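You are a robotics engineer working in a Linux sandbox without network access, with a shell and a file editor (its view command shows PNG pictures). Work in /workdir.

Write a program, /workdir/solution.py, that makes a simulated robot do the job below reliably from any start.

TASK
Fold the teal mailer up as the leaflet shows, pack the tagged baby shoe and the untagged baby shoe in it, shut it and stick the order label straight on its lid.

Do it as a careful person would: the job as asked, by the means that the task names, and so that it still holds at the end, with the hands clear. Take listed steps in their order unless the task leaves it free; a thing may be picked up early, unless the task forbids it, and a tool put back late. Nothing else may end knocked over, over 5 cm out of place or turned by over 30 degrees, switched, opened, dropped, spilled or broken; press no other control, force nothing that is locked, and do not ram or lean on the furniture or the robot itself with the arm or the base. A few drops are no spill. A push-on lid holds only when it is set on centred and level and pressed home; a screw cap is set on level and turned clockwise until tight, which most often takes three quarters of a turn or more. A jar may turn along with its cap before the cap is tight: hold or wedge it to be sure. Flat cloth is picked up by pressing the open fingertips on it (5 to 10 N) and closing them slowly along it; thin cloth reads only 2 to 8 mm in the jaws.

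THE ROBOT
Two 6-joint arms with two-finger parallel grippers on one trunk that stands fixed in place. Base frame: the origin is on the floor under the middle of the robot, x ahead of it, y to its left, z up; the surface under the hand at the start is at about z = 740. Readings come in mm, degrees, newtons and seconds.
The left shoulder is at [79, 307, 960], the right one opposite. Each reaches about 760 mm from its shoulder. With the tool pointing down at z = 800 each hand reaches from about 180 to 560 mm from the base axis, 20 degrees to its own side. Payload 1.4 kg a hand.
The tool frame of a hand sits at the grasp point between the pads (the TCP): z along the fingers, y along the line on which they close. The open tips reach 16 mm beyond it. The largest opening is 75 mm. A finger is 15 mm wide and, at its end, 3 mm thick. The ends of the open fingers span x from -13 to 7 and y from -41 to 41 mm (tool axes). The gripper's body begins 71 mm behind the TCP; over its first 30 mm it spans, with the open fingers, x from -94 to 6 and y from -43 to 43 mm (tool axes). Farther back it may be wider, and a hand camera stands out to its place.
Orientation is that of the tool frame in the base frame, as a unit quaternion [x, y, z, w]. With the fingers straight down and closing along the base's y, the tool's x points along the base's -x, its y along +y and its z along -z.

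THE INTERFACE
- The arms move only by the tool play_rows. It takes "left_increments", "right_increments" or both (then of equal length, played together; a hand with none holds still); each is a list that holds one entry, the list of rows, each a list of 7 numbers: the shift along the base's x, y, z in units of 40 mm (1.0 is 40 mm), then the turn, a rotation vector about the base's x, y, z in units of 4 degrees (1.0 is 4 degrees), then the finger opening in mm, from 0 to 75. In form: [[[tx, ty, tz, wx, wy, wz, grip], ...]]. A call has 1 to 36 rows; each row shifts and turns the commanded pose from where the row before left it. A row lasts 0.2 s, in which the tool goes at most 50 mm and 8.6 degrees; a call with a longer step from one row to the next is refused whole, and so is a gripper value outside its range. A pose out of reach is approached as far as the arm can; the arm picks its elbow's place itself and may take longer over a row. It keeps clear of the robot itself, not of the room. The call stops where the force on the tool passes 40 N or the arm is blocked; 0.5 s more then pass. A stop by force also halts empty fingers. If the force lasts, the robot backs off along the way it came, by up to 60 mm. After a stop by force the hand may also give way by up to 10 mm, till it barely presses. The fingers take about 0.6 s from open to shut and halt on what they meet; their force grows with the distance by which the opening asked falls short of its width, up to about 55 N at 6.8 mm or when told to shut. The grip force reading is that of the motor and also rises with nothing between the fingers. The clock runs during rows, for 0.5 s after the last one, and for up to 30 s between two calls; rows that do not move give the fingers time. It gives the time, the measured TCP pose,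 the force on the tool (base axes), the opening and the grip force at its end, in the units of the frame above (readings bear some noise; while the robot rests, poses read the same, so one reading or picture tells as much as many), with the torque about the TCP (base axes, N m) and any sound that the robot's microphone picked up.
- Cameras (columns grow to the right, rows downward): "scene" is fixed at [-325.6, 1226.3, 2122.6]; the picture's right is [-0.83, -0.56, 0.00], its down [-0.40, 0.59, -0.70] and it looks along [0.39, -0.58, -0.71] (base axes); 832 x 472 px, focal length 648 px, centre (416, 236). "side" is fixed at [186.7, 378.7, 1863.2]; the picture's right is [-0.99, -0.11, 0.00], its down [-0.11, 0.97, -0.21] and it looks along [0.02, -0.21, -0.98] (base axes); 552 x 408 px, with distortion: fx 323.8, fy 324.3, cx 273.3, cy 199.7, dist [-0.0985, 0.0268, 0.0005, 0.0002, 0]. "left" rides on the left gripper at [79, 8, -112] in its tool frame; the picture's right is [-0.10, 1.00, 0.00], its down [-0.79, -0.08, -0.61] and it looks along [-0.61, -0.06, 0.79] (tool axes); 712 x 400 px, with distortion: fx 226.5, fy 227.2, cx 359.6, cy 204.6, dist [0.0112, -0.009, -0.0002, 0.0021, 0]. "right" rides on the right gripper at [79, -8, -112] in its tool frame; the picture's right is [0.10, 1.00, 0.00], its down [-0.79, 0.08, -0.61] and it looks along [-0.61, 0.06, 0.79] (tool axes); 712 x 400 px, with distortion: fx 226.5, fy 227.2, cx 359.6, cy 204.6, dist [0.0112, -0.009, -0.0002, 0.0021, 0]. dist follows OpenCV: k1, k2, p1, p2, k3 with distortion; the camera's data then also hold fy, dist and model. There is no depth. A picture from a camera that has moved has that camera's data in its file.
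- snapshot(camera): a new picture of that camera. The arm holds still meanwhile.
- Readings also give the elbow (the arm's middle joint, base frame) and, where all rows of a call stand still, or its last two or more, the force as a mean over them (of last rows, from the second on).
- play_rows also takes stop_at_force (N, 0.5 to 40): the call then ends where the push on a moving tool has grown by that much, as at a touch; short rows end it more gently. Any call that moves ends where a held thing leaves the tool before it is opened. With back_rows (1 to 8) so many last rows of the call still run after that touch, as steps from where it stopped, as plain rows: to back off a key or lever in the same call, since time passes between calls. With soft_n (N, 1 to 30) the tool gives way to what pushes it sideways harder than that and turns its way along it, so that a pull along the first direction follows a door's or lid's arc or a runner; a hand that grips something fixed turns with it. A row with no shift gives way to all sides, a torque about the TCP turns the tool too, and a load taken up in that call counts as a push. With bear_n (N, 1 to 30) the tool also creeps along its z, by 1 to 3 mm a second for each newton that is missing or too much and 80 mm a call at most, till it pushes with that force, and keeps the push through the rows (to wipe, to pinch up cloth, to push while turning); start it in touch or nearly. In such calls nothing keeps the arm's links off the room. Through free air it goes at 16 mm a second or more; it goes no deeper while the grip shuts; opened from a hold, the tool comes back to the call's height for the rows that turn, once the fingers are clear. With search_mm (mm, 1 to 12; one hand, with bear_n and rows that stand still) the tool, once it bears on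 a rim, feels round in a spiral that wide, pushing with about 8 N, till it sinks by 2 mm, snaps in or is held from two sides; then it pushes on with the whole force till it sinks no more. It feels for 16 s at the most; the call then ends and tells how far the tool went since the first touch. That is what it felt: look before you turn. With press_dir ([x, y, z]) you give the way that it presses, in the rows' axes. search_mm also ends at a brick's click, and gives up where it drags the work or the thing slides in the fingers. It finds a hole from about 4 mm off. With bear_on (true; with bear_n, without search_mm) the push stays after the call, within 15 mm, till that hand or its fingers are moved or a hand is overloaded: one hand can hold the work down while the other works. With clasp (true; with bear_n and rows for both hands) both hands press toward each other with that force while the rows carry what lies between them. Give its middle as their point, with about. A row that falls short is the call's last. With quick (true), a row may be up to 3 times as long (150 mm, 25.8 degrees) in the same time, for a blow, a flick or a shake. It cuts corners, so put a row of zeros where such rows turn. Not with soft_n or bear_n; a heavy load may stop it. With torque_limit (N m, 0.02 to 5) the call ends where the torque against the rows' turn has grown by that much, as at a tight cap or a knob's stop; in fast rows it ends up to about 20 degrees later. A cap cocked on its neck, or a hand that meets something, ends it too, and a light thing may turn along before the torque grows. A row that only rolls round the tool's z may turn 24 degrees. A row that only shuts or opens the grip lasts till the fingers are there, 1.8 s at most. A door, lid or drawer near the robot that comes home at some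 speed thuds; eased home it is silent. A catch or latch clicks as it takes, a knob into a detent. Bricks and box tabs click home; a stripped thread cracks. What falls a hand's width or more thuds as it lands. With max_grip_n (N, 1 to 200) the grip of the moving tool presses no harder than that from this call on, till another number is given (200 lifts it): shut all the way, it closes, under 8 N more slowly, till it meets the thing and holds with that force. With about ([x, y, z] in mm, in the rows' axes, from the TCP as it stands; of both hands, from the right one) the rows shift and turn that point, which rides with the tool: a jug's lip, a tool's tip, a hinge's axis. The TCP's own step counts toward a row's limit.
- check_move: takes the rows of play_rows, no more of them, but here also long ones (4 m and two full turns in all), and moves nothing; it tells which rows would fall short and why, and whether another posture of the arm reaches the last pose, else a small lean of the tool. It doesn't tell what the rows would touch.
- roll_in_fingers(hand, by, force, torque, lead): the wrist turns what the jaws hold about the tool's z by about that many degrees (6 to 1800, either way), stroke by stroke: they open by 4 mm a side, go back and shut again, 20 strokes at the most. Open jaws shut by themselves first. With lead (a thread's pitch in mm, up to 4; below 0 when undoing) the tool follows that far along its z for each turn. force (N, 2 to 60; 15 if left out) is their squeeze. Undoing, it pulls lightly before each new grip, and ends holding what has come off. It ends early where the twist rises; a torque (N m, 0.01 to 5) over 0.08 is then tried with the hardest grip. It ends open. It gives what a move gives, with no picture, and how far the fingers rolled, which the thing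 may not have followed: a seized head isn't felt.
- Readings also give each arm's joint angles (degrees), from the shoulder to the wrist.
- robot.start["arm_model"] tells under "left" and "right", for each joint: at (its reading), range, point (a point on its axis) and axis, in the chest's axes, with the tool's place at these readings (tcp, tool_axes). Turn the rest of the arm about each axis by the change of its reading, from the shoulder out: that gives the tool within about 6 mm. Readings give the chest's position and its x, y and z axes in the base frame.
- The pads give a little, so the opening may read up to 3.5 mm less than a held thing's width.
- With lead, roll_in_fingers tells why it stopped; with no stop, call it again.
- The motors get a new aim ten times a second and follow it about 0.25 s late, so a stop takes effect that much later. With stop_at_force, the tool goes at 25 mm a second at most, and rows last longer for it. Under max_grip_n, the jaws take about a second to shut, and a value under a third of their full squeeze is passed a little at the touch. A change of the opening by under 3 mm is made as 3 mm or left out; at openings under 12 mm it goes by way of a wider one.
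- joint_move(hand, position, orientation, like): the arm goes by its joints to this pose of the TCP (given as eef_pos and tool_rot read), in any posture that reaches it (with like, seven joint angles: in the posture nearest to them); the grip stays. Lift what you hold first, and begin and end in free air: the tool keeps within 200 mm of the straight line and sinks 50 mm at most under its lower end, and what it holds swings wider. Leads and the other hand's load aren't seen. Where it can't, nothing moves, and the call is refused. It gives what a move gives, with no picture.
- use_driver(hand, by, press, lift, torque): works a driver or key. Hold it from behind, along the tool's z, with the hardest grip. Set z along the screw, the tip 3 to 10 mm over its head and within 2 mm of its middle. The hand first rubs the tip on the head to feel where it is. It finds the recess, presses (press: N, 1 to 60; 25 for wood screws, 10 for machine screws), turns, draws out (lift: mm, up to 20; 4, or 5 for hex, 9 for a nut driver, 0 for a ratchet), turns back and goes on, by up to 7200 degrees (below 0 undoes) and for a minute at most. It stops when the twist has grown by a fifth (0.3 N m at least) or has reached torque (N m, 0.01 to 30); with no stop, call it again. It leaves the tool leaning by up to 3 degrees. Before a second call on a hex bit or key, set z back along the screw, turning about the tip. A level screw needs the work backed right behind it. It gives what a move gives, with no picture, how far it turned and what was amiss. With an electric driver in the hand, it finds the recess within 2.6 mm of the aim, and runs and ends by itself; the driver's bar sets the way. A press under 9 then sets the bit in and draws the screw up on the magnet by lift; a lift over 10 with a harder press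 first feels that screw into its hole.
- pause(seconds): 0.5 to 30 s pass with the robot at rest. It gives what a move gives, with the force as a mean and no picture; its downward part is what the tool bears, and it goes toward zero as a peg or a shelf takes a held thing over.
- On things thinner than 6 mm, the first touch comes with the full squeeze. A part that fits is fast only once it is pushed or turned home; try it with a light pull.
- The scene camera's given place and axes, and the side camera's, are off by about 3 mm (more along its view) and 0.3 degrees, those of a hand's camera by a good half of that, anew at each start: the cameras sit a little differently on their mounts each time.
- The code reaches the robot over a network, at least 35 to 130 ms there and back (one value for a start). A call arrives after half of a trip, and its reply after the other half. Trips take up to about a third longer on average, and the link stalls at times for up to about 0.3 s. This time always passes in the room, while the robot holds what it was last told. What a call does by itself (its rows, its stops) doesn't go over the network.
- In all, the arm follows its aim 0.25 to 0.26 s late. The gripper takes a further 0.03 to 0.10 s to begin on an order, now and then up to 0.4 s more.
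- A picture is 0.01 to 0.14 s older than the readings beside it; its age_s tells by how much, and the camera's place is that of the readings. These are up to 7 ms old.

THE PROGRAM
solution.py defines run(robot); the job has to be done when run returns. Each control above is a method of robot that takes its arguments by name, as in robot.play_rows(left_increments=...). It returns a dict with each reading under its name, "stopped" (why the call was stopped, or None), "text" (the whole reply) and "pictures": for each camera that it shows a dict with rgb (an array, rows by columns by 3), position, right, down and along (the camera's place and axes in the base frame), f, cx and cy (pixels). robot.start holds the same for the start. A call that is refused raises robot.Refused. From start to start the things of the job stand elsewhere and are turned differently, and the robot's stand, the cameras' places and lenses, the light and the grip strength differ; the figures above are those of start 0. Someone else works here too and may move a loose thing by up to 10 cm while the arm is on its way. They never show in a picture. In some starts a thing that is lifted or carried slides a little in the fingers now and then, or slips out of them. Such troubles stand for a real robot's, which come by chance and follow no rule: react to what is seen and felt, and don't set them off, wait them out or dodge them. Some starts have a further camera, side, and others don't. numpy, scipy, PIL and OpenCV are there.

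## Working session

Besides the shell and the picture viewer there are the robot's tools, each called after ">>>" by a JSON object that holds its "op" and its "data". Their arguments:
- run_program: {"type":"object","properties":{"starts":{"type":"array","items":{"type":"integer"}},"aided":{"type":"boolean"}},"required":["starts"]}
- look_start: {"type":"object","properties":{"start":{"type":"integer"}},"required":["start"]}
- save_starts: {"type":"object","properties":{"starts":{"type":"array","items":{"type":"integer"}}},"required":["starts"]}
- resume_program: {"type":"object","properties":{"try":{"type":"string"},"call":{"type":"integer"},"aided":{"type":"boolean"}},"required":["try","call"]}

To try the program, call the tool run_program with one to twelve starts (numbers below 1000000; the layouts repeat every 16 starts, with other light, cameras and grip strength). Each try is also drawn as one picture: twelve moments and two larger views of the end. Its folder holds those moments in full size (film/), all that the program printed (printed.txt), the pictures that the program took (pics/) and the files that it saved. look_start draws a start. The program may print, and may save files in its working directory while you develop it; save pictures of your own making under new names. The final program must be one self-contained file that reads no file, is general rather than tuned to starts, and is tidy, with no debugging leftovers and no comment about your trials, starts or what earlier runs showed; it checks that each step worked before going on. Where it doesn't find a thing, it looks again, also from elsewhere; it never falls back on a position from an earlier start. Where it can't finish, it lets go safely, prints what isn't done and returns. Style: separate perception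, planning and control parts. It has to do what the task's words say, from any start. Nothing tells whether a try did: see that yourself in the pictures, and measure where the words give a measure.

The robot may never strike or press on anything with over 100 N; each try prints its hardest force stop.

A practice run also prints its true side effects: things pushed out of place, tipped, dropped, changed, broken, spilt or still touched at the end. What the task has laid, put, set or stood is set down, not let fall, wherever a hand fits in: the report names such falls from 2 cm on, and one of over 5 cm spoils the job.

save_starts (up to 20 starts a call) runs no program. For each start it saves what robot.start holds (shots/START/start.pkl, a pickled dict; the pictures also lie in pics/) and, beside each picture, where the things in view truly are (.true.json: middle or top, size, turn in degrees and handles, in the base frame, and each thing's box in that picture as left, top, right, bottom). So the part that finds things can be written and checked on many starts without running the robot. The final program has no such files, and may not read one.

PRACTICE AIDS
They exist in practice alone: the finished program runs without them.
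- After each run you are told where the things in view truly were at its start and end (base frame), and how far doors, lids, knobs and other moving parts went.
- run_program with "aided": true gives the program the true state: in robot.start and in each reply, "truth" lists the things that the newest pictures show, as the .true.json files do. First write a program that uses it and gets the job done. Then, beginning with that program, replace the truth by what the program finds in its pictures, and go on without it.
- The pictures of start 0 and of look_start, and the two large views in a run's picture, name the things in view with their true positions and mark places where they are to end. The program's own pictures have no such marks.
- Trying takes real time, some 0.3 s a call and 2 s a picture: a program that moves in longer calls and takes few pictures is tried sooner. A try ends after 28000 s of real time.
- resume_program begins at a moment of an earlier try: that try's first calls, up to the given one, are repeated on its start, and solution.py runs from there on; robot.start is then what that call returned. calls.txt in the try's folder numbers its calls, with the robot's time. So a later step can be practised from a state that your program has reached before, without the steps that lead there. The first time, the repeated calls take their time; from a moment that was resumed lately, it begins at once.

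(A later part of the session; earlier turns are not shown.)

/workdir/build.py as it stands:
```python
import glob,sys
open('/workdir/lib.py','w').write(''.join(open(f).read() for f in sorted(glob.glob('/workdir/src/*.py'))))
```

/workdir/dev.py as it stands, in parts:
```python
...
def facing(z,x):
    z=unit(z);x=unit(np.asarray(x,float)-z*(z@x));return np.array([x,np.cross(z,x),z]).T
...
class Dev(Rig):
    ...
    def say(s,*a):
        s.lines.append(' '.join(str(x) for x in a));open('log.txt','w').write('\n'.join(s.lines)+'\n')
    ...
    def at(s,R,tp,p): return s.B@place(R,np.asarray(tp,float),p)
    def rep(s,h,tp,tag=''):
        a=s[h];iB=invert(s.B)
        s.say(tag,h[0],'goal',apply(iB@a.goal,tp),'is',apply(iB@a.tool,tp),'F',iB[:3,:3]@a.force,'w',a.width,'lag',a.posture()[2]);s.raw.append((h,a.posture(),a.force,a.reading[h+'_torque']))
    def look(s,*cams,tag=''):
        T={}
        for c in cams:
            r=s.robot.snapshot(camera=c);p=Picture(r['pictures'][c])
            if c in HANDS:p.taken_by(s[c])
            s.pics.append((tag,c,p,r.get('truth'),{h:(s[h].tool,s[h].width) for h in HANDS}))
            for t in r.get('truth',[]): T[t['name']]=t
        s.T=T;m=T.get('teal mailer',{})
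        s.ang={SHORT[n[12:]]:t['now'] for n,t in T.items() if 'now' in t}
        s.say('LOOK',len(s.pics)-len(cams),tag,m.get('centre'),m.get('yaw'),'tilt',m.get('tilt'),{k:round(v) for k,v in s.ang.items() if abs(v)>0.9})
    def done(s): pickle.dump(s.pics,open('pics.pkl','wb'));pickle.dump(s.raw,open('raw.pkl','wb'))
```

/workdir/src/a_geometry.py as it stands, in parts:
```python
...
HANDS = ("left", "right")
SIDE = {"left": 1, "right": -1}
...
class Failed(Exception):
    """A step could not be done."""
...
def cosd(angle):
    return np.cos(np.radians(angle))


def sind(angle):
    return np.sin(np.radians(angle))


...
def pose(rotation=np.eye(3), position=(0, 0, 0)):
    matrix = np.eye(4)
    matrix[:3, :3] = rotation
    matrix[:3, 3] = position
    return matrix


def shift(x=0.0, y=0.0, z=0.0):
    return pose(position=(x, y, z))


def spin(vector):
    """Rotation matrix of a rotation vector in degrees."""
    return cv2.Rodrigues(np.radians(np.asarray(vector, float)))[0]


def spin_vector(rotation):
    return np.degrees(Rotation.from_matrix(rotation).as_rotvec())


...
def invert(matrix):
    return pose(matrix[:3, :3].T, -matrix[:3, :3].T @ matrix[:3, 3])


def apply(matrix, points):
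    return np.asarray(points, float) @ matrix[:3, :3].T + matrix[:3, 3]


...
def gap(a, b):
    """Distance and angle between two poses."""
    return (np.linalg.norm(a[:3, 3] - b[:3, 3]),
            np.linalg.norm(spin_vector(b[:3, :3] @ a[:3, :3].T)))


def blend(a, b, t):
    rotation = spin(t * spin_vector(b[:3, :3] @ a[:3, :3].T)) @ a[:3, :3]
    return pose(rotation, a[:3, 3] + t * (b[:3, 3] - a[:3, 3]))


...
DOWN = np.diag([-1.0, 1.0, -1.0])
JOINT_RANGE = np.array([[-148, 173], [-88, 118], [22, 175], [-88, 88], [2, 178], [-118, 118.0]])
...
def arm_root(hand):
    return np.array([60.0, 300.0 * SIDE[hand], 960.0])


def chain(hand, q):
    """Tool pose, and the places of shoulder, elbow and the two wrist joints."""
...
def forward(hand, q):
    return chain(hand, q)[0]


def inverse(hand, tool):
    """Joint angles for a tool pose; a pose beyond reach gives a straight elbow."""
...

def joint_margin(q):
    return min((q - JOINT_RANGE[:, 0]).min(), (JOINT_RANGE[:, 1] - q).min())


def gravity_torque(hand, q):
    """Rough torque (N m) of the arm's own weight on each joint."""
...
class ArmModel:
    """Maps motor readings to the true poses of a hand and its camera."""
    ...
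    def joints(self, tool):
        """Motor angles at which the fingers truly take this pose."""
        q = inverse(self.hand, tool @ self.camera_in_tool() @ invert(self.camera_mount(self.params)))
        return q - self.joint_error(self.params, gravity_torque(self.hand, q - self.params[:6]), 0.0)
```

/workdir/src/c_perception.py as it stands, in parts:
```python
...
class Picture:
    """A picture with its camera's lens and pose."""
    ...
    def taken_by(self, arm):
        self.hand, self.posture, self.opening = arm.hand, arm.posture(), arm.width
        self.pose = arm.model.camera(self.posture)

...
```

```bash
cd /workdir && cat src/c_perception.py util.py
```

```text
# =============================================================================
# Perception
# =============================================================================

class Picture:
    """A picture with its camera's lens and pose."""

    def __init__(self, data):
        self.rgb = np.asarray(data["rgb"])
        self.height, self.width = self.rgb.shape[:2]
        self.focal = np.array([data["f"], data.get("fy", data["f"])], float)
        self.centre = np.array([data["cx"], data["cy"]], float)
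        self.distortion = np.array(data.get("dist", np.zeros(5)), float)
        axes = np.array([data["right"], data["down"], data["along"]], float).T
        self.pose = pose(Rotation.from_matrix(axes).as_matrix(), data["position"])
        self.hand = self.posture = self.opening = None

    def taken_by(self, arm):
        self.hand, self.posture, self.opening = arm.hand, arm.posture(), arm.width
        self.pose = arm.model.camera(self.posture)

    def project(self, points, camera=None):
        """Pixels of points; those behind the camera or far off its axis come out far outside."""
        local = apply(invert(self.pose if camera is None else camera), points)
        depth = np.maximum(local[..., 2], 1e-3)
        x, y = local[..., 0] / depth, local[..., 1] / depth
        k1, k2, p1, p2, k3 = self.distortion
        r2 = np.minimum(x * x + y * y, 3.6)
        radial = 1 + r2 * (k1 + r2 * (k2 + r2 * k3))
        xc, yc = np.clip(x, -2, 2), np.clip(y, -2, 2)
        u = x * radial + 2 * p1 * xc * yc + p2 * (r2 + 2 * xc * xc)
        v = y * radial + p1 * (r2 + 2 * yc * yc) + 2 * p2 * xc * yc
        return np.clip(np.stack([u, v], -1) * self.focal + self.centre, -2e4, 2e4)

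    def rays(self, pixels, camera=None):
        lens = np.array([[self.focal[0], 0, self.centre[0]], [0, self.focal[1], self.centre[1]], [0, 0, 1]])
        flat = cv2.undistortPoints(np.asarray(pixels, float).reshape(-1, 1, 2), lens, self.distortion)[:, 0]
        return unit(np.c_[flat, np.ones(len(flat))] @ (self.pose if camera is None else camera)[:3, :3].T)

    def at_height(self, pixels, z):
        rays = self.rays(pixels)
        return self.pose[:3, 3] + rays * ((z - self.pose[2, 3]) / rays[:, 2:])

    def inside(self, pixels, border=4):
        return ((pixels >= border) & (pixels <= np.array([self.width, self.height]) - 1 - border)).all(-1)


def sample(image, pixels):
    """Bilinear values of an image on a two-dimensional array of pixels."""
    pixels = pixels.astype(np.float32)
    return cv2.remap(image, pixels[..., 0], pixels[..., 1], cv2.INTER_LINEAR, borderMode=cv2.BORDER_REPLICATE)


def tealness(rgb):
    rgb = rgb.astype(np.float32)
    return (rgb[..., 1] + rgb[..., 2]) / 2 - rgb[..., 0]


def outline_samples(polygon, spacing=4.0):
    """Points along a counter-clockwise polygon, with their outward normals."""
    points, normals = [], []
    for a, b in zip(polygon, np.roll(polygon, -1, axis=0)):
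        length = np.linalg.norm(b - a)
        if length >= 6:
            along = (b - a) / length
            for distance in np.linspace(2.5, length - 2.5, max(1, int(length / spacing))):
                points.append([*(a + along * distance), 0])
                normals.append([along[1], -along[0], 0])
    return np.array(points), np.array(normals)


def edge_normals(picture, camera, points, normals, tangents):
    """Pixels of edge points, and the unit image normals that point out of the shape."""
    pixels = picture.project(points, camera)
    along = picture.project(points + tangents, camera) - pixels
    across = np.c_[along[:, 1], -along[:, 0]] / (np.linalg.norm(along, axis=1, keepdims=True) + 1e-9)
    outward = ((picture.project(points + normals, camera) - pixels) * across).sum(1)
    return pixels, across * np.sign(outward)[:, None]


def find_edges(image, pixels, normals, span, level=0.0, contrast=12.0):
    """Searches along the normals for a fall from above the level to below it."""
    offsets = np.arange(-span - 3, span + 3.01, 0.5)
    profile = sample(image, pixels[:, None] + normals[:, None] * offsets[None, :, None]) - level
    fall = (profile[:, 4:-8] - profile[:, 8:-4]) * ((profile[:, :-12] > contrast) & (profile[:, 12:] < -contrast))
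    best = np.clip(fall.argmax(1), 1, fall.shape[1] - 2)
    before, peak, after = (fall[np.arange(len(best)), best + k] for k in (-1, 0, 1))
    found = (peak > 0.7 * contrast) & (before > 0) & (after > 0)
    fraction = np.clip(0.5 * (before - after) / (before - 2 * peak + after - 1e-6), -1, 1)
    return pixels + normals * (offsets[best + 6] + 0.5 * fraction)[:, None], found


def robust_steps(residuals, count, scale, damping, rounds=4):
    """Gauss-Newton from zero with Cauchy weights; gives the solution and its residuals."""
    x = np.zeros(count)
    for _ in range(rounds):
        r = residuals(x)
        jacobian = np.array([(residuals(x + 1e-3 * e) - r) / 1e-3 for e in np.eye(count)]).T
        weight = 1 / (1 + (r / scale) ** 2)
        x = x - np.linalg.solve(jacobian.T @ (jacobian * weight[:, None]) + np.diag(damping),
                                jacobian.T @ (weight * r) + damping * x)
    return x, residuals(x)


def fit_blank(picture, camera, spans=(25, 16, 10, 6, 4, 3, 3)):
    """Pose of the camera over the flat blank and the outline points that it sees, or None."""
    image = cv2.GaussianBlur(tealness(picture.rgb), (0, 0), 0.6)
    points, normals = outline_samples(BLANK_OUTLINE)
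    tangents = np.cross(Z, normals)
    for span in spans:
        facing = ((camera[:3, 3] - points) * normals).sum(1) > 0
        points[:, 2] = np.where(facing, CARD / 2, CARD)
        pixels, across = edge_normals(picture, camera, points, normals, tangents)
        edges, found = find_edges(image, pixels, across, span)
        found &= picture.inside(pixels)
        if found.sum() < 40:
            return None

        def moved(x):
            return pose(spin(x[:3]) @ camera[:3, :3], camera[:3, 3] + x[3:])

        step, errors = robust_steps(
            lambda x: ((picture.project(points[found], moved(x)) - edges[found]) * across[found]).sum(1),
            6, span / 5, np.array([0.03] * 3 + [0.003] * 3))
        camera = moved(step)
    good = np.abs(errors) < 1.0
    return (camera, points[found][good]) if good.sum() >= 60 and good.mean() > 0.75 else None


FINGERTIPS = np.array([[5.5, -39.7, 16.0], [5.5, 39.7, 16.0]])


def fingertip_pixels(picture, mount):
    """Pixels of the two open fingertips in a hand camera's picture."""
    image = picture.rgb.max(2).astype(np.float32)
    tips = []
    for u, v in np.round(picture.project(FINGERTIPS, mount)).astype(int):
        patch = cv2.resize(image[v - 14:v + 22, u - 18:u + 18], None, fx=4, fy=4, interpolation=cv2.INTER_CUBIC)
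        level = (np.percentile(patch[-40:], 15) + np.median(patch[:24])) / 2
        labels = cv2.connectedComponents((patch < level).astype(np.uint8))[1]
        rows, columns = np.nonzero(labels == np.bincount(labels[-8:].ravel(), minlength=2)[1:].argmax() + 1)
        if len(rows) < 100:
            return np.full((2, 2), np.nan)
        near = (rows >= rows.min() + 6) & (rows < rows.min() + 22)
        tips.append([u - 18.5 + (columns[near].mean() + 0.5) / 4, v - 14.5 + rows.min() / 4])
    return np.array(tips)


def calibrate_fingers(model, pictures):
    """Finds where the camera sits relative to the fingertips."""
    tips = np.nanmedian([fingertip_pixels(p, model.mount) for p in pictures], axis=0)
    model.finger_shift = least_squares(
        lambda x: np.r_[(pictures[0].project(FINGERTIPS, shift(*x) @ model.mount) - tips).ravel() / 0.3, x / 2.5],
        np.zeros(3)).x


def calibrate_arms(models, views, blank):
    """Fits both arm models and the blank's frame to views (picture, camera over the blank, points)."""
    size = len(ArmModel.PRIOR)
    seen = [(picture, points[::len(points) // 16], camera) for picture, camera, points in views]
    seen = [(picture, points, picture.project(points, camera)) for picture, points, camera in seen]
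    start = np.array([blank[0, 3], blank[1, 3], heading(blank)])

    def residuals(x):
        params = dict(zip(HANDS, x[3:].reshape(2, size)))
        frame = planar(*x[:3])
        errors = [(picture.project(apply(frame, points),
                                   models[picture.hand].camera(picture.posture, params[picture.hand]))
                   - pixels).ravel() * 4 / np.sqrt(len(points)) for picture, points, pixels in seen]
        priors = [(params[hand] - ArmModel.PRIOR) / ArmModel.SPREAD for hand in HANDS]
        return np.concatenate(errors + priors + [(x[:3] - start) / (6, 6, 1)])

    fit = least_squares(residuals, np.concatenate([start] + [models[hand].params for hand in HANDS]), max_nfev=8)
    for hand, params in zip(HANDS, fit.x[3:].reshape(2, size)):
        models[hand].params = params
    return planar(*fit.x[:3]), np.sqrt(2 * fit.cost / len(views)) / 4
import numpy as np, cv2, json, pickle, glob
from scipy.spatial.transform import Rotation as Rot
def load(s): return pickle.load(open(f'/workdir/shots/{s}/start.pkl','rb'))
def truth(s):
    th={}
    for f in glob.glob(f'/workdir/shots/{s}/pics/*.true.json'):
        for t in json.load(open(f))['things']: th[t['name']]=t
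    return th
def K(p): return np.array([[p['f'],0,p['cx']],[0,p.get('fy',p['f']),p['cy']],[0,0,1.]])
def D(p): return np.array(p.get('dist',[0,0,0,0,0]),float)
def Rc(p): return np.array([p['right'],p['down'],p['along']],float).T
def ray(p,uv):
    n=cv2.undistortPoints(np.array(uv,float).reshape(-1,1,2),K(p),D(p)).reshape(-1,2)
    d=np.c_[n,np.ones(len(n))]@Rc(p).T
    return d/np.linalg.norm(d,axis=1,keepdims=True)
def proj(p,X):
    Xc=(np.asarray(X,float).reshape(-1,3)-np.array(p['position']))@Rc(p)
    x=Xc[:,0]/Xc[:,2];y=Xc[:,1]/Xc[:,2];k1,k2,p1,p2,k3=D(p);r2=x*x+y*y
    s=1+k1*r2+k2*r2*r2+k3*r2**3
    xd=x*s+2*p1*x*y+p2*(r2+2*x*x);yd=y*s+p1*(r2+2*y*y)+2*p2*x*y
    return np.c_[p['f']*xd+p['cx'],p.get('fy',p['f'])*yd+p['cy']]
def tri(ps,uvs):
    A=np.zeros((3,3));b=np.zeros(3)
    for p,uv in zip(ps,uvs):
        d=ray(p,uv)[0];M=np.eye(3)-np.outer(d,d);A+=M;b+=M@np.array(p['position'])
    return np.linalg.solve(A,b)
def onz(p,uv,z):
    d=ray(p,uv);o=np.array(p['position']);return o+d*((z-o[2])/d[:,2])[:,None]
def ortho(p,z,x0=0,x1=900,y0=-650,y1=750,res=2.):
    X,Y=np.meshgrid(np.arange(x1,x0,-res),np.arange(y1,y0,-res),indexing='ij')
    uv=proj(p,np.c_[X.ravel(),Y.ravel(),np.full(X.size,z)]).astype(np.float32)
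    return cv2.remap(p['rgb'],uv[:,0].reshape(X.shape),uv[:,1].reshape(X.shape),cv2.INTER_LINEAR)
def loadpic(path):
    p=json.load(open(path[:-4]+'.json'));p['rgb']=cv2.imread(path)[:,:,::-1].copy();return p
def save(path,rgb): cv2.imwrite(path,np.ascontiguousarray(rgb[:,:,::-1]))
```

View /workdir/start0/pics/000_scene.png

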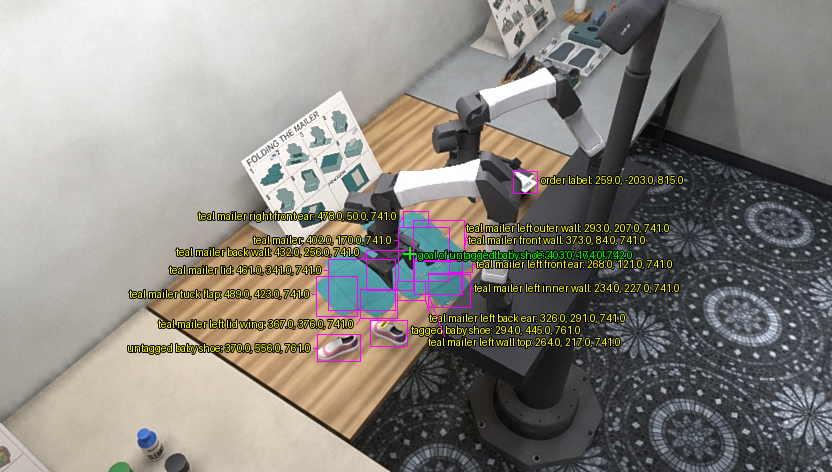

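```bash
cd /workdir && ls tmp pics runs/007_start3 runs/007_start3/film && cat runs/007_start3/log.txt && cat shots/3/pics/000_side.true.json | head -c 6000
```

```text
pics:

runs/007_start3:
calls.txt
film
film.png
log.txt
pics
pics.pkl
printed.txt
raw.pkl
solution.py

runs/007_start3/film:
00_0s.png
01_6s.png
02_6s.png
03_11s.png
04_17s.png
05_22s.png
06_22s.png
07_28s.png
08_35s.png
09_35s.png
10_35s.png
11_35s.png

tmp:
cal3.pkl
meas.py
o.png
o2.png
obs.pkl
poses.pkl
ref.npy
sc0.png
sc1.png
sc2.png
sc3.png
t1.py
t2.py
t3.py
t4.py
t5.py
t6.py
t7.py
t8.py
t9.py
 l goal [-20.  10. -10.] is [-20.    9.3   2.9] F [-1.5 -1.3  5.7] w 0.0 lag [ 0.1 -2.5 -0.1  1.6 -0.2 -0.2]
 l goal [-20.  10. -20.] is [-20.3   9.6   2.3] F [-3.5 -1.4  8.7] w 0.0 lag [-0.2 -3.3 -0.2  2.8 -1.3 -0.1]
 l goal [-20.  10. -30.] is [-20.5   9.7   1.8] F [-4.6 -2.8 11.9] w 0.0 lag [-0.4 -4.5 -0.1  3.8 -2.  -0. ]
 l goal [-20.  10. -40.] is [-18.2  12.2   1.4] F [-6.7 -4.4 15. ] w 0.0 lag [-0.7 -5.  -0.7  4.8 -3.1 -0.1]
 l goal [-20.  10. -50.] is [-15.4  14.2   0.9] F [-7.1 -4.1 16. ] w 0.0 lag [-1.  -5.6 -0.9  5.7 -4.4  0. ]
 l goal [-20.  10. -60.] is [-13.   16.7   0.8] F [-8.2 -4.5 19.8] w 0.0 lag [-1.  -6.4 -1.4  6.9 -4.9  0.1]
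 r goal [  50.  -130.1   -4. ] is [  48.5 -129.5    0.1] F [ 0.1 -0.7  0.8] w 75.0 lag [ 0.1 -0.6 -0.1  0.8 -0.3 -0.1]
LOOK 0  [438.0, -51.0, 741.0] -87.0 tilt 0 {}
 r goal [  50.  -115.1   -3. ] is [  46.2 -110.4    2.3] F [ 0.3 -1.3  0.3] w 75.0 lag [ 0.5 -0.6  0.5 -0.3  0.6  0.8]
 r goal [  50.  -105.1   -3. ] is [ 46.  -99.7   3.2] F [ 1.6 -0.8 -0.3] w 75.0 lag [ 0.3 -0.5  0.   0.2  0.5  0.6]
 r goal [ 50.  -95.1  -3. ] is [ 45.7 -90.4   3.4] F [-0.  -1.2  0.1] w 75.0 lag [ 0.4 -0.5  0.1  0.2  0.7  0.8]
LOOK 1  [438.0, -51.0, 741.0] -87.0 tilt 0 {}
 r goal [ 50.  -95.1   4. ] is [ 45.9 -89.9   8.4] F [ 0.7 -0.3 -0.9] w 75.0 lag [ 0.3  1.   0.3 -0.5  0.5  0.3]
LOOK 2  [438.0, -51.0, 741.0] -87.0 tilt 0 {}
 r goal [ 50.  -95.1  10. ] is [ 46.6 -89.7  14.5] F [ 0.2  0.8 -0.8] w 75.0 lag [ 0.2  0.9  0.4 -0.5  0.5  0.2]
LOOK 3  [438.0, -51.0, 741.0] -87.0 tilt 0 {}
 r goal [ 50.  -95.1  18. ] is [ 47.1 -91.   22. ] F [-0.2  0.7 -2.1] w 75.0 lag [ 0.3  0.8  0.7 -0.6  0.4  0.2]
LOOK 4  [438.0, -51.0, 741.0] -87.0 tilt 0 {}
 r goal [ 50.  -95.1  26. ] is [ 47.5 -90.8  31. ] F [-0.5  0.8 -0.9] w 75.0 lag [ 0.2  0.7  0.7 -0.5  0.5  0.2]
LOOK 5  [438.0, -51.0, 741.0] -87.0 tilt 0 {}
 r goal [ 50.  -86.1  40. ] is [ 47.  -82.6  44.9] F [ 0.   0.4 -0.7] w 75.0 lag [ 0.3  0.8  0.5 -0.3  0.5  0.5]
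LOOK 6  [438.0, -51.0, 741.0] -87.0 tilt 0 {}
LOOK 7  [438.0, -51.0, 741.0] -87.0 tilt 0 {}
 l goal [-20.  10. -60.] is [-11.9  17.3   0.7] F [-6.9 -2.7 20.5] w 0.0 lag [-1.1 -6.2 -1.6  6.7 -5.2  0.1]
{"time_s": 0.0, "things": [{"name": "teal mailer", "centre": [431.0, -43.0, 741.0], "size": [171.0, 124.0, 2.0], "yaw": -87.0, "tilt": 0, "foot_top_z": [740.0, 742.0], "box": [243, 172, 292, 221]}, {"name": "tagged baby shoe", "centre": [430.0, 258.0, 761.0], "size": [111.0, 41.0, 41.0], "yaw": 87.0, "tilt": 0, "foot_top_z": [740.0, 781.0]}, {"name": "teal mailer inside", "top": [435.0, -43.0, 742.0], "size": [132.0, 98.0], "yaw": -87.0}, {"name": "untagged baby shoe", "centre": [610.0, 205.0, 761.0], "size": [111.0, 41.0, 41.0], "yaw": -59.0, "tilt": 0, "foot_top_z": [740.0, 781.0], "box": [264, 107, 294, 125]}, {"name": "order label", "centre": [542.0, -427.0, 815.0], "size": [60.0, 85.0, 0.0], "yaw": -55.0, "tilt": 0, "foot_top_z": [814.0, 816.0], "box": [369, 269, 397, 306]}, {"name": "teal mailer right front ear", "centre": [347.0, -159.0, 741.0], "handles": [[353.0, -181.0, 741.0]], "moves": "turns", "axis": [-1.0, -0.05, 0.0], "pivot": [344.0, -131.0, 741.0], "now": -0.0, "shut_open": [90.0, 0.0]}, {"name": "teal mailer left front ear", "centre": [335.0, 63.0, 741.0], "handles": [[338.0, 86.0, 741.0]], "moves": "turns", "axis": [1.0, 0.05, 0.0], "pivot": [335.0, 35.0, 741.0], "now": -0.0, "shut_open": [90.0, 0.0], "box": [224, 181, 243, 204]}, {"name": "teal mailer right wall top", "centre": [439.0, -189.0, 741.0], "moves": "turns", "axis": [-1.0, -0.05, 0.0], "pivot": [439.0, -187.0, 741.0], "now": 0.0, "shut_open": [90.0, 0.0]}, {"name": "teal mailer right outer wall", "centre": [437.0, -158.0, 741.0], "moves": "turns", "axis": [-1.0, -0.05, 0.0], "pivot": [435.0,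 -129.0, 741.0], "now": 0.0, "shut_open": [90.0, 0.0]}, {"name": "teal mailer right inner wall", "centre": [440.0, -220.0, 741.0], "handles": [[441.0, -241.0, 741.0]], "moves": "turns", "axis": [-1.0, -0.05, 0.0], "pivot": [439.0, -191.0, 741.0], "now": 0.0, "shut_open": [90.0, 0.0], "box": [298, 232, 329, 267]}, {"name": "teal mailer left wall top", "centre": [423.0, 103.0, 741.0], "moves": "turns", "axis": [1.0, 0.05, 0.0], "pivot": [423.0, 101.0, 741.0], "now": 0.0, "shut_open": [90.0, 0.0], "box": [233, 158, 264, 179]}, {"name": "teal mailer left inner wall", "centre": [421.0, 134.0, 741.0], "handles": [[420.0, 155.0, 741.0]], "moves": "turns", "axis": [1.0, 0.05, 0.0], "pivot": [423.0, 105.0, 741.0], "now": 0.0, "shut_open": [90.0, 0.0], "box": [225, 146, 263, 178]}, {"name": "teal mailer left outer wall", "centre": [425.0, 72.0, 741.0], "moves": "turns", "axis": [1.0, 0.05, 0.0], "pivot": [426.0, 43.0, 741.0], "now": 0.0, "shut_open": [90.0, 0.0], "box": [233, 158, 275, 193]}, {"name": "teal mailer front wall", "centre": [340.0, -48.0, 741.0], "moves": "turns", "axis": [-0.05, 1.0, 0.0], "pivot": [369.0, -46.0, 741.0], "now": 0.0, "shut_open": [90.0, 0.0], "box": [229, 194, 266, 243]}, {"name": "teal mailer right back ear", "centre": [526.0, -149.0, 741.0], "handles": [[523.0, -172.0, 741.0]], "moves": "turns", "axis": [-1.0, -0.05, 0.0], "pivot": [527.0, -121.0, 741.0], "now": 0.0, "shut_open": [90.0, 0.0], "box": [319, 210, 328, 226]}, {"name": "teal mailer left back ear", "centre": [514.0, 73.0, 741.0], "handles": [[509.0, 95.0, 741.0]], "moves": "turns", "axis": [1.0, 0.05, 0.0], "pivot": [518.0, 45.0, 741.0], "now": 0.0, "shut_open": [90.0, 0.0], "box": [266, 152, 288, 172]}]}
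```

```bash
cd /workdir && python3 - <<'E'
s=open('src/a_geometry.py').read()
s=s.replace('''def joint_margin(q):''','''def joint_torque(hand, q, point, force):
    """Torques (N m) with which the joints make a point of the tool exert a force."""
    tool, (shoulder, elbow, wrist, cross) = chain(hand, q)
    side = SIDE[hand]
    swing = spin(Z * -side * q[0])
    pitched = swing @ spin(Y * (q[1] + q[2] + q[3] - 180))
    axes = np.array([-side * Z, *[swing[:, 1]] * 3, side * pitched[:, 0], -side * tool[:3, 2]])
    levers = apply(tool, point) - np.array([arm_root(hand), shoulder, elbow, wrist, cross, cross])
    return np.cross(axes, levers) @ force / 1000


def joint_margin(q):''')
open('src/a_geometry.py','w').write(s)
E
cat > src/d_control.py <<'E'


# =============================================================================
# Control
# =============================================================================

class Way:
    """A waypoint: tool pose, finger opening and the force (N) that a point of the tool is to exert."""

    def __init__(self, tool=None, opening=None, push=(0, 0, 0), point=(0, 0, 16)):
        self.tool, self.opening = tool, opening
        self.push, self.point = np.asarray(push, float), np.asarray(point, float)


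class Arm:
    """What is known of one arm: its model, its readings and what it was last told."""

    DROOP = np.array([0.0, 0.3, -1.0, 1.1, 0.0, 0.0])
    FRICTION = np.array([0.3, 0.7, 0.45, 0.4, 0.45, 0.5])
    STIFFNESS = np.radians([80.0, 80.0, 80.0, 10.0, 10.0, 10.0])

    def __init__(self, hand, start):
        self.hand = hand
        self.reading = start
        tool = pose(np.array(start["arm_model"][hand]["tool_axes"]).T, start[hand + "_eef_pos"])
        self.model = ArmModel(hand, invert(tool) @ Picture(start["pictures"][hand]).pose)
        self.opening = min(75.0, self.width)
        self.rebase()

    def read_pose(self):
        return pose(Rotation.from_quat(self.reading[self.hand + "_tool_rot"]).as_matrix(),
                    self.reading[self.hand + "_eef_pos"])

    def posture(self):
        q = inverse(self.hand, self.read_pose())
        return q, gravity_torque(self.hand, q), q - inverse(self.hand, self.command)

    @property
    def tool(self):
        """Where the fingers truly are."""
        return self.model.tool(self.posture())

    @property
    def goal(self):
        """Where the fingers were last sent."""
        return self.model.tool((self.aim, gravity_torque(self.hand, self.aim), 0.0))

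    @property
    def width(self):
        return self.reading[self.hand + "_width"]

    @property
    def force(self):
        return np.array(self.reading[self.hand + "_force"])

    def row_to(self, q, opening, torque):
        """Row that sends the joints to q with this torque, their droop and friction made up for."""
        self.slack = np.clip(self.slack + (q - self.aim) / 0.3, -1, 1)
        self.aim, self.opening, self.torque = q, opening, torque
        wanted = q - self.DROOP + self.FRICTION * self.slack + self.trim + torque / self.STIFFNESS
        target = forward(self.hand, np.clip(wanted, JOINT_RANGE[:, 0] + 0.5, JOINT_RANGE[:, 1] - 0.5))
        step = (target[:3, 3] - self.command[:3, 3]) / 40
        twist = spin_vector(target[:3, :3] @ self.command[:3, :3].T) / 4
        self.command = target
        return [float(v) for v in (*step, *twist, np.clip(opening, 0, 75))]

    def rebase(self):
        """After a stop the robot's command is where the arm stands."""
        self.command = self.read_pose()
        self.aim = self.posture()[0]
        self.trim, self.slack, self.torque = np.zeros((3, 6))


class Rig:
    """Both arms: moves through true poses, and pictures with true camera poses."""

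    def __init__(self, robot):
        self.robot = robot
        self.arms = {hand: Arm(hand, robot.start) for hand in HANDS}
        self.cameras = list(robot.start["pictures"])

    def __getitem__(self, hand):
        return self.arms[hand]

    def take(self, reply):
        for arm in self.arms.values():
            arm.reading = reply
        return reply

    def snapshot(self, camera):
        picture = Picture(self.robot.snapshot(camera=camera)["pictures"][camera])
        if camera in HANDS:
            picture.taken_by(self[camera])
        return picture

    def play(self, tracks, **options):
        """Plays lists of (joint angles, opening, torque), one per hand. False if the robot stopped early."""
        count = len(next(iter(tracks.values())))
        for first in range(0, count, 36):
            rows = {hand + "_increments": [[self[hand].row_to(*step) for step in track[first:first + 36]]]
                    for hand, track in tracks.items()}
            reply = self.take(self.robot.play_rows(**rows, **options))
            if reply["stopped"] or "out of reach" in reply["text"]:
                for hand in tracks:
                    self[hand].rebase()
                return False
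        return True

    def move(self, paths, speed=100.0, **options):
        """Goes through waypoints, each a tool pose or a Way; the hands keep in step."""
        tracks = {hand: [] for hand in paths}
        last = {hand: (self[hand].goal, self[hand].opening, self[hand].torque) for hand in paths}
        for index in range(max(len(path) for path in paths.values())):
            ends = dict(last)
            for hand, path in paths.items():
                if index < len(path):
                    way = path[index] if isinstance(path[index], Way) else Way(path[index])
                    tool = last[hand][0] if way.tool is None else way.tool
                    ends[hand] = (tool, last[hand][1] if way.opening is None else way.opening,
                                  joint_torque(hand, inverse(hand, tool), way.point, way.push))
            gaps = np.array([(*gap(last[hand][0], ends[hand][0]),
                              np.abs((ends[hand][2] - last[hand][2]) / Arm.STIFFNESS).max())
                             for hand in paths]).max(axis=0)
            count = int(max(1, np.ceil(gaps / (0.2 * speed, min(6.0, 0.08 * speed), 1.5)).max()))
            for hand in paths:
                for t in np.arange(1, count + 1) / count:
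                    q = self[hand].model.joints(blend(last[hand][0], ends[hand][0], t))
                    if joint_margin(q) < -3:
                        raise Failed(f"the {hand} hand cannot reach where it is needed")
                    tracks[hand].append((q, *(a + t * (b - a) for a, b in zip(last[hand][1:], ends[hand][1:]))))
            last = ends
        return self.play(tracks, **options)

    def go(self, hand, *path, speed=100.0, **options):
        return self.move({hand: path}, speed, **options)

    def grip(self, hand, opening, **options):
        self.play({hand: [(self[hand].aim, opening, self[hand].torque)] * 2}, **options)
        return self[hand].width

    def settle(self, *hands, within=1.0, tries=4):
        """Trims the commands of free hands until they rest where they were sent."""
        for _ in range(tries):
            off = [self[hand] for hand in hands if gap(self[hand].tool, self[hand].goal)[0] > within]
            if not off:
                break
            for arm in off:
                arm.trim = np.clip(arm.trim + 0.9 * (arm.aim - arm.posture()[0]), -2.5, 2.5)
            self.play({arm.hand: [(arm.aim, arm.opening, arm.torque)] for arm in off})
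E
python3 build.py && python3 - <<'E'
from dev import *
q=np.array([10,30,70,40,100,20.])
for h in HANDS:
    F=np.array([1,2,-3.]);p=[0,30,16]
    J=np.array([(apply(forward(h,q+1e-3*e),p)-apply(forward(h,q),p))/np.radians(1e-3) for e in np.eye(6)])
    print(J@F/100,joint_torque(h,q,p,F)*10)
E
python3 - <<'E'
s=open('/workdir/dev.py').read()
s=s.replace("    def rep(s,h,tp,tag=''):","    def way(s,R,tp,p,push=(0,0,0),w=None): return Way(s.at(R,tp,p),w,s.B[:3,:3]@np.array(push,float),tp)\n    def rep(s,h,tp,tag=''):")
open('/workdir/dev.py','w').write(s)
E
cat > solution.py <<'E'
import sys
sys.path.insert(0,'/workdir')
from dev import *
def run(robot):
    r=Dev(robot)
    try: exp(r)
    finally: r.done()
def exp(r):
    tip=[0,0,16]
    RH=facing([sind(20),0,-cosd(20)],-Y)
    r.go('right',pose(DOWN,[330,-250,930]),speed=150)
    r.go('left',r.way(RH,tip,[-20,10,60],w=0),speed=150)
    r.go('left',r.at(RH,tip,[-20,10,8]),speed=30);r.settle('left')
    for f in (2,10,20):
        r.go('left',r.way(RH,tip,[-20,10,2],[0,0,-f]),speed=20);r.rep('left',tip)
    ok=False
    for th,fd,fy in ((15,3,3),(15,5,5),(30,5,5),(5,5,5)):
        r.say('TRY',th,fd,fy)
        RF=facing([0,sind(th),-cosd(th)],X);tp=[0,37.5,16]
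        r.go('right',r.at(RF,tp,[50,-130,30]),speed=150)
        r.go('right',r.at(RF,tp,[50,-130,8]),speed=30);r.settle('right')
        r.go('right',r.way(RF,tp,[50,-130,0],[0,0,-fd]),speed=20);r.rep('right',tp)
        r.go('right',r.way(RF,tp,[50,-120,0],[0,fy,-fd]),speed=10);r.rep('right',tp)
        r.look('right')
        r.go('right',r.way(RF,tp,[50,-120,0],[0,fy*.7,0]),speed=10);r.rep('right',tp)
        for a in (8,16,30,45):
            r.go('right',r.way(RF,tp,[50,-62-58*cosd(a),58*sind(a)],[0,fy*.7*cosd(a),-fy*.4*sind(a)]),speed=20);r.rep('right',tp)
            r.look('right')
            if r.ang.get('F',0)<3: break
        else:
            ok=True;break
    r.look('scene','left');r.rep('left',tip)
    if not ok: return
    r.go('right',r.at(RF,tp,[50,-86,40]),speed=30);r.rep('right',tp);r.look('right',tag='60')
    r.go('right',r.at(RF,tp,[50,-115,35]),speed=30);r.look('right',tag='released 60')
    r.go('right',r.at(RF,tp,[50,-62,42]),speed=30);r.rep('right',tp);r.look('right',tag='90')
    r.go('right',r.at(RF,tp,[50,-115,35]),speed=30);r.look('right',tag='released 90')
    r.go('right',r.at(RF,tp,[50,-35,35]),speed=30);r.rep('right',tp);r.look('right',tag='110')
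    r.go('right',r.at(RF,tp,[50,-115,35]),speed=30);r.look('right',tag='released 110')
    r.take(r.robot.pause(seconds=20));r.look('right','scene',tag='20s')
E
```

```text
[-11.   15.3   9.9   2.2   2.6  -0.7] [-11.   15.3   9.9   2.2   2.6  -0.7]
[ 9.7 16.2  9.2  1.4 -3.   0.3] [ 9.7 16.2  9.2  1.4 -3.   0.3]
```

>>> {"op": "run_program", "data": {"starts": [3], "aided": true}}

```text
start 3: the program ran to its end; ended at 52 s after 52 calls; force stops 0; side effects: mailer is still touched; picture: runs/008_start3/film.png
truly, at the start (base frame, mm): teal mailer middle [431.0, -43.0, 741.0], turned -87.0 degrees; tagged baby shoe middle [430.0, 258.0, 761.0], turned 87.0 degrees; teal mailer inside top [435.0, -43.0, 742.0], turned -87.0 degrees; untagged baby shoe middle [610.0, 205.0, 761.0], turned -59.0 degrees; order label middle [542.0, -427.0, 815.0], turned -55.0 degrees; teal mailer right front ear middle [347.0, -159.0, 741.0], turned to -0.0 degrees (shut 90.0, open 0.0); teal mailer left front ear middle [335.0, 63.0, 741.0], turned to -0.0 degrees (shut 90.0, open 0.0); teal mailer right wall top middle [439.0, -189.0, 741.0], turned to 0.0 degrees (shut 90.0, open 0.0); teal mailer right outer wall middle [437.0, -158.0, 741.0], turned to 0.0 degrees (shut 90.0, open 0.0); teal mailer right inner wall middle [440.0, -220.0, 741.0], turned to 0.0 degrees (shut 90.0, open 0.0); teal mailer left wall top middle [423.0, 103.0, 741.0], turned to 0.0 degrees (shut 90.0, open 0.0); teal mailer left inner wall middle [421.0, 134.0, 741.0], turned to 0.0 degrees (shut 90.0, open 0.0); teal mailer left outer wall middle [425.0, 72.0, 741.0], turned to 0.0 degrees (shut 90.0, open 0.0); teal mailer front wall middle [340.0, -48.0, 741.0],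 turned to 0.0 degrees (shut 90.0, open 0.0); teal mailer right back ear middle [526.0, -149.0, 741.0], turned to 0.0 degrees (shut 90.0, open 0.0); teal mailer left back ear middle [514.0, 73.0, 741.0], turned to 0.0 degrees (shut 90.0, open 0.0)
truly, at the end (base frame, mm): teal mailer middle [431.0, -43.0, 741.0], turned -87.0 degrees; tagged baby shoe middle [430.0, 258.0, 761.0], turned 87.0 degrees; teal mailer inside top [435.0, -43.0, 742.0], turned -87.0 degrees; untagged baby shoe middle [610.0, 205.0, 761.0], turned -59.0 degrees; order label middle [542.0, -427.0, 815.0], turned -55.0 degrees; teal mailer front wall middle [341.0, -48.0, 741.0], turned to 0.1 degrees (shut 90.0, open 0.0); teal mailer right front ear middle [348.0, -159.0, 741.0], turned to 0.0 degrees (shut 90.0, open 0.0); teal mailer back wall middle [522.0, -38.0, 741.0], turned to 0.0 degrees (shut 90.0, open 0.0); teal mailer left outer wall middle [425.0, 72.0, 741.0], turned to 0.0 degrees (shut 90.0, open 0.0); teal mailer right outer wall middle [438.0, -158.0, 741.0], turned to 0.0 degrees (shut 90.0, open 0.0); teal mailer left back ear middle [514.0, 73.0, 741.0], turned to 0.0 degrees (shut 90.0, open 0.0); teal mailer left wall top middle [423.0, 103.0, 741.0], turned to -0.0 degrees (shut 90.0, open 0.0); teal mailer right wall top middle [439.0, -189.0, 741.0], turned to -0.0 degrees (shut 90.0, open 0.0); teal mailer left front ear middle [336.0, 63.0, 741.0], turned to 0.0 degrees (shut 90.0, open 0.0); teal mailer left inner wall middle [421.0, 134.0, 741.0], turned to -0.0 degrees (shut 90.0, open 0.0); teal mailer right inner wall middle [441.0, -220.0, 741.0], turned to -0.0 degrees (shut 90.0, open 0.0)
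truly, parts that move: teal mailer right front ear turns from 90 (shut) to 0 (open) degrees: -0 at the start, -0 to -0 on the way, 0 at the end; teal mailer left front ear turns from 90 (shut) to 0 (open) degrees: -0 at the start, -0 to -0 on the way, 0 at the end; teal mailer right wall top turns from 90 (shut) to 0 (open) degrees: 0 at the start, 0 to 0 on the way, -0 at the end; teal mailer right outer wall turns from 90 (shut) to 0 (open) degrees: 0 at the start, 0 to 0 on the way, 0 at the end; teal mailer right inner wall turns from 90 (shut) to 0 (open) degrees: 0 at the start, 0 to 0 on the way, -0 at the end; teal mailer left wall top turns from 90 (shut) to 0 (open) degrees: 0 at the start, 0 to 0 on the way, -0 at the end; teal mailer left inner wall turns from 90 (shut) to 0 (open) degrees: 0 at the start, 0 to 0 on the way, -0 at the end; teal mailer left outer wall turns from 90 (shut) to 0 (open) degrees: 0 at the start, 0 to 0 on the way, 0 at the end
```

```bash
cd /workdir && cat $(ls -d runs/* | tail -1)/log.txt
```

```text
 l goal [-20.  10.   2.] is [-22.    8.1   3. ] F [-1.1 -2.5  4.1] w 0.0 lag [ 0.1 -1.9 -0.3  0.5 -0.5  0.1]
 l goal [-20.  10.   2.] is [-22.3   7.9   1.6] F [-0.7  1.2 12.2] w 0.0 lag [ 0.1 -4.5 -1.6 -0.1 -3.7  0.7]
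 l goal [-20.  10.   2.] is [-23.7   7.3  -0.2] F [ 0.2 -0.  22.2] w 0.0 lag [ 0.1 -7.9 -3.  -1.1 -7.7  1.5]
TRY 15 3 3
 r goal [  50.  -130.1   -0. ] is [  51.6 -133.2    0.5] F [-0.  -0.7  5.9] w 74.9 lag [ 0.2 -0.8 -0.3  1.1  0.7 -0.1]
 r goal [  50.  -120.1   -0. ] is [  49.3 -120.8    0.6] F [ 0.9 -4.2  1.1] w 75.0 lag [ 0.8 -0.5  1.2  3.  -1.2  1. ]
LOOK 0  [431.0, -43.0, 741.0] -87.0 tilt 0 {}
 r goal [  50.  -120.1   -0. ] is [  49.3 -121.2    0.6] F [ 0.8 -2.8  0. ] w 75.0 lag [ 0.7  0.   1.1  2.2 -1.2  1.2]
 r goal [  50.  -119.5    8. ] is [  42.3 -108.1   12.6] F [ 0.7 -0.3 -1.5] w 75.0 lag [ 0.5  1.   0.6  0.3 -0.7  0.8]
LOOK 1  [431.0, -43.0, 741.0] -87.0 tilt 0 {}
TRY 15 5 5
 r goal [  50.  -130.1   -0. ] is [  53.3 -134.4   -0.3] F [ 0.8 -0.7  8.3] w 74.9 lag [-0.1 -1.5 -0.8  1.1  0.6  0.2]
 r goal [  50.  -120.1   -0. ] is [  51.3 -120.3    0.3] F [ 0.7 -6.4  4.2] w 75.0 lag [ 1.  -1.1  1.5  4.5 -2.   1.4]
LOOK 2  [431.0, -43.0, 741.0] -87.0 tilt 0 {}
 r goal [  50.  -120.1   -0. ] is [  51.4 -120.5    1. ] F [ 1.  -3.9 -0.2] w 75.0 lag [ 0.8 -0.1  1.3  3.3 -2.1  1.4]
 r goal [  50.  -119.5    8. ] is [  43.9 -103.6   14.1] F [-0.8 -0.1 -1.1] w 75.0 lag [ 0.3  0.7  0.5  1.1 -1.3  0.9]
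LOOK 3  [431.0, -43.0, 741.0] -87.0 tilt 0 {}
TRY 30 5 5
 r goal [  50.  -130.1   -0. ] is [  50.1 -134.9    0.6] F [-1.6 -0.6  7.6] w 74.8 lag [ 0.1 -1.3 -0.6  1.   1.  -0.3]
 r goal [  50.  -120.1   -0. ] is [  36.  -101.9    6.6] F [ 0.3 -0.5  1. ] w 75.0 lag [ 0.5 -0.4  0.3  0.7 -0.3  0.7]
LOOK 4  [431.0, -43.0, 741.0] -87.0 tilt 0 {}
 r goal [  50.  -120.1   -0. ] is [  37.8 -100.4    7.6] F [ 1.1 -0.5 -1.2] w 75.0 lag [ 0.3  0.3  0.6  0.3 -0.7  0.5]
 r goal [  50.  -119.5    8. ] is [ 34.4 -97.3  21.1] F [-0.1  0.3 -0.6] w 75.0 lag [ 0.3  0.9  0.2 -0.1 -0.5  0.5]
LOOK 5  [431.0, -43.0, 741.0] -87.0 tilt 0 {}
TRY 5 5 5
 r goal [  50.  -130.1   -0. ] is [  51.5 -133.3   -1. ] F [-0.4 -0.6  8. ] w 74.9 lag [ 0.1 -1.5 -0.6  1.8  0.4 -0.2]
 r goal [  50.  -120.1   -0. ] is [  50.6 -120.2   -0.2] F [ 0.6 -4.8  2.7] w 75.0 lag [ 0.8 -0.8  1.   6.8 -2.1  1. ]
LOOK 6  [431.0, -43.0, 741.0] -87.0 tilt 0 {}
 r goal [  50.  -120.1   -0. ] is [  50.8 -120.3   -0. ] F [ 0.3 -3.1  1.8] w 75.0 lag [ 0.6  0.   1.1  4.1 -1.7  0.8]
 r goal [  50.  -119.5    8. ] is [ 40.5 -99.9  10.7] F [-0.7  0.4 -0.6] w 75.0 lag [ 0.4  0.7  0.6  0.5 -0.7  0.5]
LOOK 7  [431.0, -43.0, 741.0] -87.0 tilt 0 {}
LOOK 8  [431.0, -43.0, 741.0] -87.0 tilt 0 {}
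 l goal [-20.  10.   2.] is [-23.8   7.9   0.1] F [-0.8 -1.5 22.6] w 0.0 lag [-0.  -7.5 -3.7 -0.5 -8.4  1.4]
```

```bash
cd /workdir && sed -i 's/{k:round(v) for k,v in s.ang.items() if abs(v)>0.9}/{k:v for k,v in s.ang.items() if abs(v)>0.25}/' dev.py && cat > solution.py <<'E'
import sys
sys.path.insert(0,'/workdir')
from dev import *
def run(robot):
    r=Dev(robot)
    try: exp(r)
    finally: r.done()
def exp(r):
    tip=[0,0,16]
    RH=facing([sind(20),0,-cosd(20)],-Y)
    r.go('right',pose(DOWN,[330,-250,930]),speed=150)
    r.go('left',r.way(RH,tip,[-20,10,60],w=0),speed=150)
    r.go('left',r.at(RH,tip,[-20,10,8]),speed=30);r.settle('left')
    r.go('left',r.way(RH,tip,[-20,10,2],[0,0,-18]),speed=20);r.rep('left',tip)
    for th,fd,fy in ((8,3,3),(8,4,6)):
        r.say('TRY',th,fd,fy)
        RF=facing([-sind(th),0,-cosd(th)],-Y);tp=[0,-37.5,16]
        r.go('right',r.at(RF,tp,[215,0,30]),speed=150)
        r.go('right',r.at(RF,tp,[215,0,8]),speed=30);r.settle('right')
        r.go('right',r.way(RF,tp,[215,0,0],[0,0,-fd]),speed=20);r.rep('right',tp)
        r.go('right',r.way(RF,tp,[205.5,0,0],[-fy,0,-fd]),speed=10);r.rep('right',tp)
        for z in (0,2,4,6,9,12,16):
            r.go('right',r.way(RF,tp,[205.5,0,z],[-fy*.7,0,0]),speed=10);r.rep('right',tp)
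            r.look('right')
            if apply(invert(r.B)@r['right'].tool,tp)[0]<200: break
        if max(r.ang.values())>2: break
    r.go('right',r.at(RF,tp,[240,0,30]),speed=50);r.look('right',tag='rel')
    r.go('right',r.at(RF,tp,[140,-100,90]),speed=150)
    # drag toward the robot
    r.go('left',r.way(RH,tip,[-20,10,2],[0,0,-6]),speed=20)
    r.go('left',r.way(RH,tip,[-20,-45,2],[0,-2.5,-6]),speed=20);r.rep('left',tip)
    r.go('left',r.way(RH,tip,[-20,-45,2],[0,0,-12]),speed=20);r.rep('left',tip)
    r.look('right','side')
    d=apply(invert(r.B)@r['left'].tool,tip)-[-22,8,2];d[2]=0
    r.B=r.B@shift(*d)
    th=35
    RF=facing([0,sind(th),-cosd(th)],X);tp=[0,37.5,16]
    r.go('right',r.at(RF,tp,[50,-140,60]),speed=100)
    r.go('right',r.at(RF,tp,[50,-140,-12]),speed=50);r.rep('right',tp)
    r.go('right',r.at(RF,tp,[50,-113,-12]),speed=20);r.rep('right',tp);r.look('right')
    for a in (5,15,30,45,60):
        r.go('right',r.at(RF,tp,[50,-62-48*cosd(a),48*sind(a)]),speed=20);r.rep('right',tp);r.look('right',tag=str(a))
    if r.ang.get('F',0)<5: return
    RF=facing([0,sind(50),-cosd(50)],X)
    r.go('right',r.at(RF,tp,[50,-115,20]),speed=30);r.rep('right',tp);r.look('right',tag='released 60')
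    r.go('right',r.at(RF,tp,[50,-90,35]),r.at(RF,tp,[50,-62,42]),speed=30);r.rep('right',tp);r.look('right',tag='90')
    r.go('right',r.at(RF,tp,[50,-115,30]),speed=30);r.look('right',tag='released 90')
    r.go('right',r.at(RF,tp,[50,-62,42]),r.at(RF,tp,[50,-35,35]),speed=30);r.rep('right',tp);r.look('right',tag='120')
    r.go('right',r.at(RF,tp,[50,-115,35]),speed=30);r.look('right',tag='released 120')
    r.take(r.robot.pause(seconds=20));r.look('right','scene',tag='20s')
E
```

```text
(no output)
```

>>> {"op": "run_program", "data": {"starts": [3], "aided": true}}

```text
start 3: the program ran to its end; ended at 61 s after 62 calls; force stops 0; side effects: mailer is still touched; picture: runs/009_start3/film.png
truly, at the start (base frame, mm): teal mailer middle [431.0, -43.0, 741.0], turned -87.0 degrees; tagged baby shoe middle [430.0, 258.0, 761.0], turned 87.0 degrees; teal mailer inside top [435.0, -43.0, 742.0], turned -87.0 degrees; untagged baby shoe middle [610.0, 205.0, 761.0], turned -59.0 degrees; order label middle [542.0, -427.0, 815.0], turned -55.0 degrees; teal mailer right front ear middle [347.0, -159.0, 741.0], turned to -0.0 degrees (shut 90.0, open 0.0); teal mailer left front ear middle [335.0, 63.0, 741.0], turned to -0.0 degrees (shut 90.0, open 0.0); teal mailer right wall top middle [439.0, -189.0, 741.0], turned to 0.0 degrees (shut 90.0, open 0.0); teal mailer right outer wall middle [437.0, -158.0, 741.0], turned to 0.0 degrees (shut 90.0, open 0.0); teal mailer right inner wall middle [440.0, -220.0, 741.0], turned to 0.0 degrees (shut 90.0, open 0.0); teal mailer left wall top middle [423.0, 103.0, 741.0], turned to 0.0 degrees (shut 90.0, open 0.0); teal mailer left inner wall middle [421.0, 134.0, 741.0], turned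 to 0.0 degrees (shut 90.0, open 0.0); teal mailer left outer wall middle [425.0, 72.0, 741.0], turned to 0.0 degrees (shut 90.0, open 0.0); teal mailer front wall middle [340.0, -48.0, 741.0], turned to 0.0 degrees (shut 90.0, open 0.0); teal mailer right back ear middle [526.0, -149.0, 741.0], turned to 0.0 degrees (shut 90.0, open 0.0); teal mailer left back ear middle [514.0, 73.0, 741.0], turned to 0.0 degrees (shut 90.0, open 0.0)
truly, at the end (base frame, mm): teal mailer middle [396.0, -49.0, 741.0], turned -86.0 degrees; tagged baby shoe middle [430.0, 258.0, 761.0], turned 87.0 degrees; teal mailer inside top [400.0, -49.0, 742.0], turned -86.0 degrees; untagged baby shoe middle [610.0, 205.0, 761.0], turned -59.0 degrees; order label middle [542.0, -427.0, 815.0], turned -55.0 degrees; teal mailer left outer wall middle [388.0, 66.0, 741.0], turned to 0.0 degrees (shut 90.0, open 0.0); teal mailer front wall middle [306.0, -55.0, 741.0], turned to 0.0 degrees (shut 90.0, open 0.0); teal mailer back wall middle [487.0, -43.0, 741.0], turned to 0.0 degrees (shut 90.0, open 0.0); teal mailer right front ear middle [315.0, -166.0, 741.0], turned to 0.0 degrees (shut 90.0, open 0.0); teal mailer left wall top middle [386.0, 97.0, 741.0], turned to -0.0 degrees (shut 90.0, open 0.0); teal mailer left back ear middle [478.0, 68.0, 741.0], turned to 0.0 degrees (shut 90.0, open 0.0); teal mailer left front ear middle [299.0, 56.0, 741.0], turned to 0.0 degrees (shut 90.0, open 0.0); teal mailer right outer wall middle [404.0, -164.0, 741.0], turned to 0.0 degrees (shut 90.0, open 0.0); teal mailer right wall top middle [407.0, -195.0, 741.0], turned to 0.6 degrees (shut 90.0, open 0.0); teal mailer left inner wall middle [384.0, 128.0, 741.0], turned to -0.0 degrees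 (shut 90.0, open 0.0); teal mailer right inner wall middle [409.0, -226.0, 742.0], turned to 0.7 degrees (shut 90.0, open 0.0)
truly, parts that move: teal mailer right front ear turns from 90 (shut) to 0 (open) degrees: -0 at the start, -0 to -0 on the way, 0 at the end; teal mailer left front ear turns from 90 (shut) to 0 (open) degrees: -0 at the start, -0 to -0 on the way, 0 at the end; teal mailer right wall top turns from 90 (shut) to 0 (open) degrees: 0 at the start, 0 to 3.7 on the way, 0.6 at the end; teal mailer right outer wall turns from 90 (shut) to 0 (open) degrees: 0 at the start, 0 to 3.8 on the way, 0 at the end; teal mailer right inner wall turns from 90 (shut) to 0 (open) degrees: 0 at the start, 0 to 3.5 on the way, 0.7 at the end; teal mailer left wall top turns from 90 (shut) to 0 (open) degrees: 0 at the start, 0 to 0 on the way, -0 at the end; teal mailer left inner wall turns from 90 (shut) to 0 (open) degrees: 0 at the start, 0 to 0 on the way, -0 at the end; teal mailer left outer wall turns from 90 (shut) to 0 (open) degrees: 0 at the start, 0 to 0 on the way, 0 at the end
```

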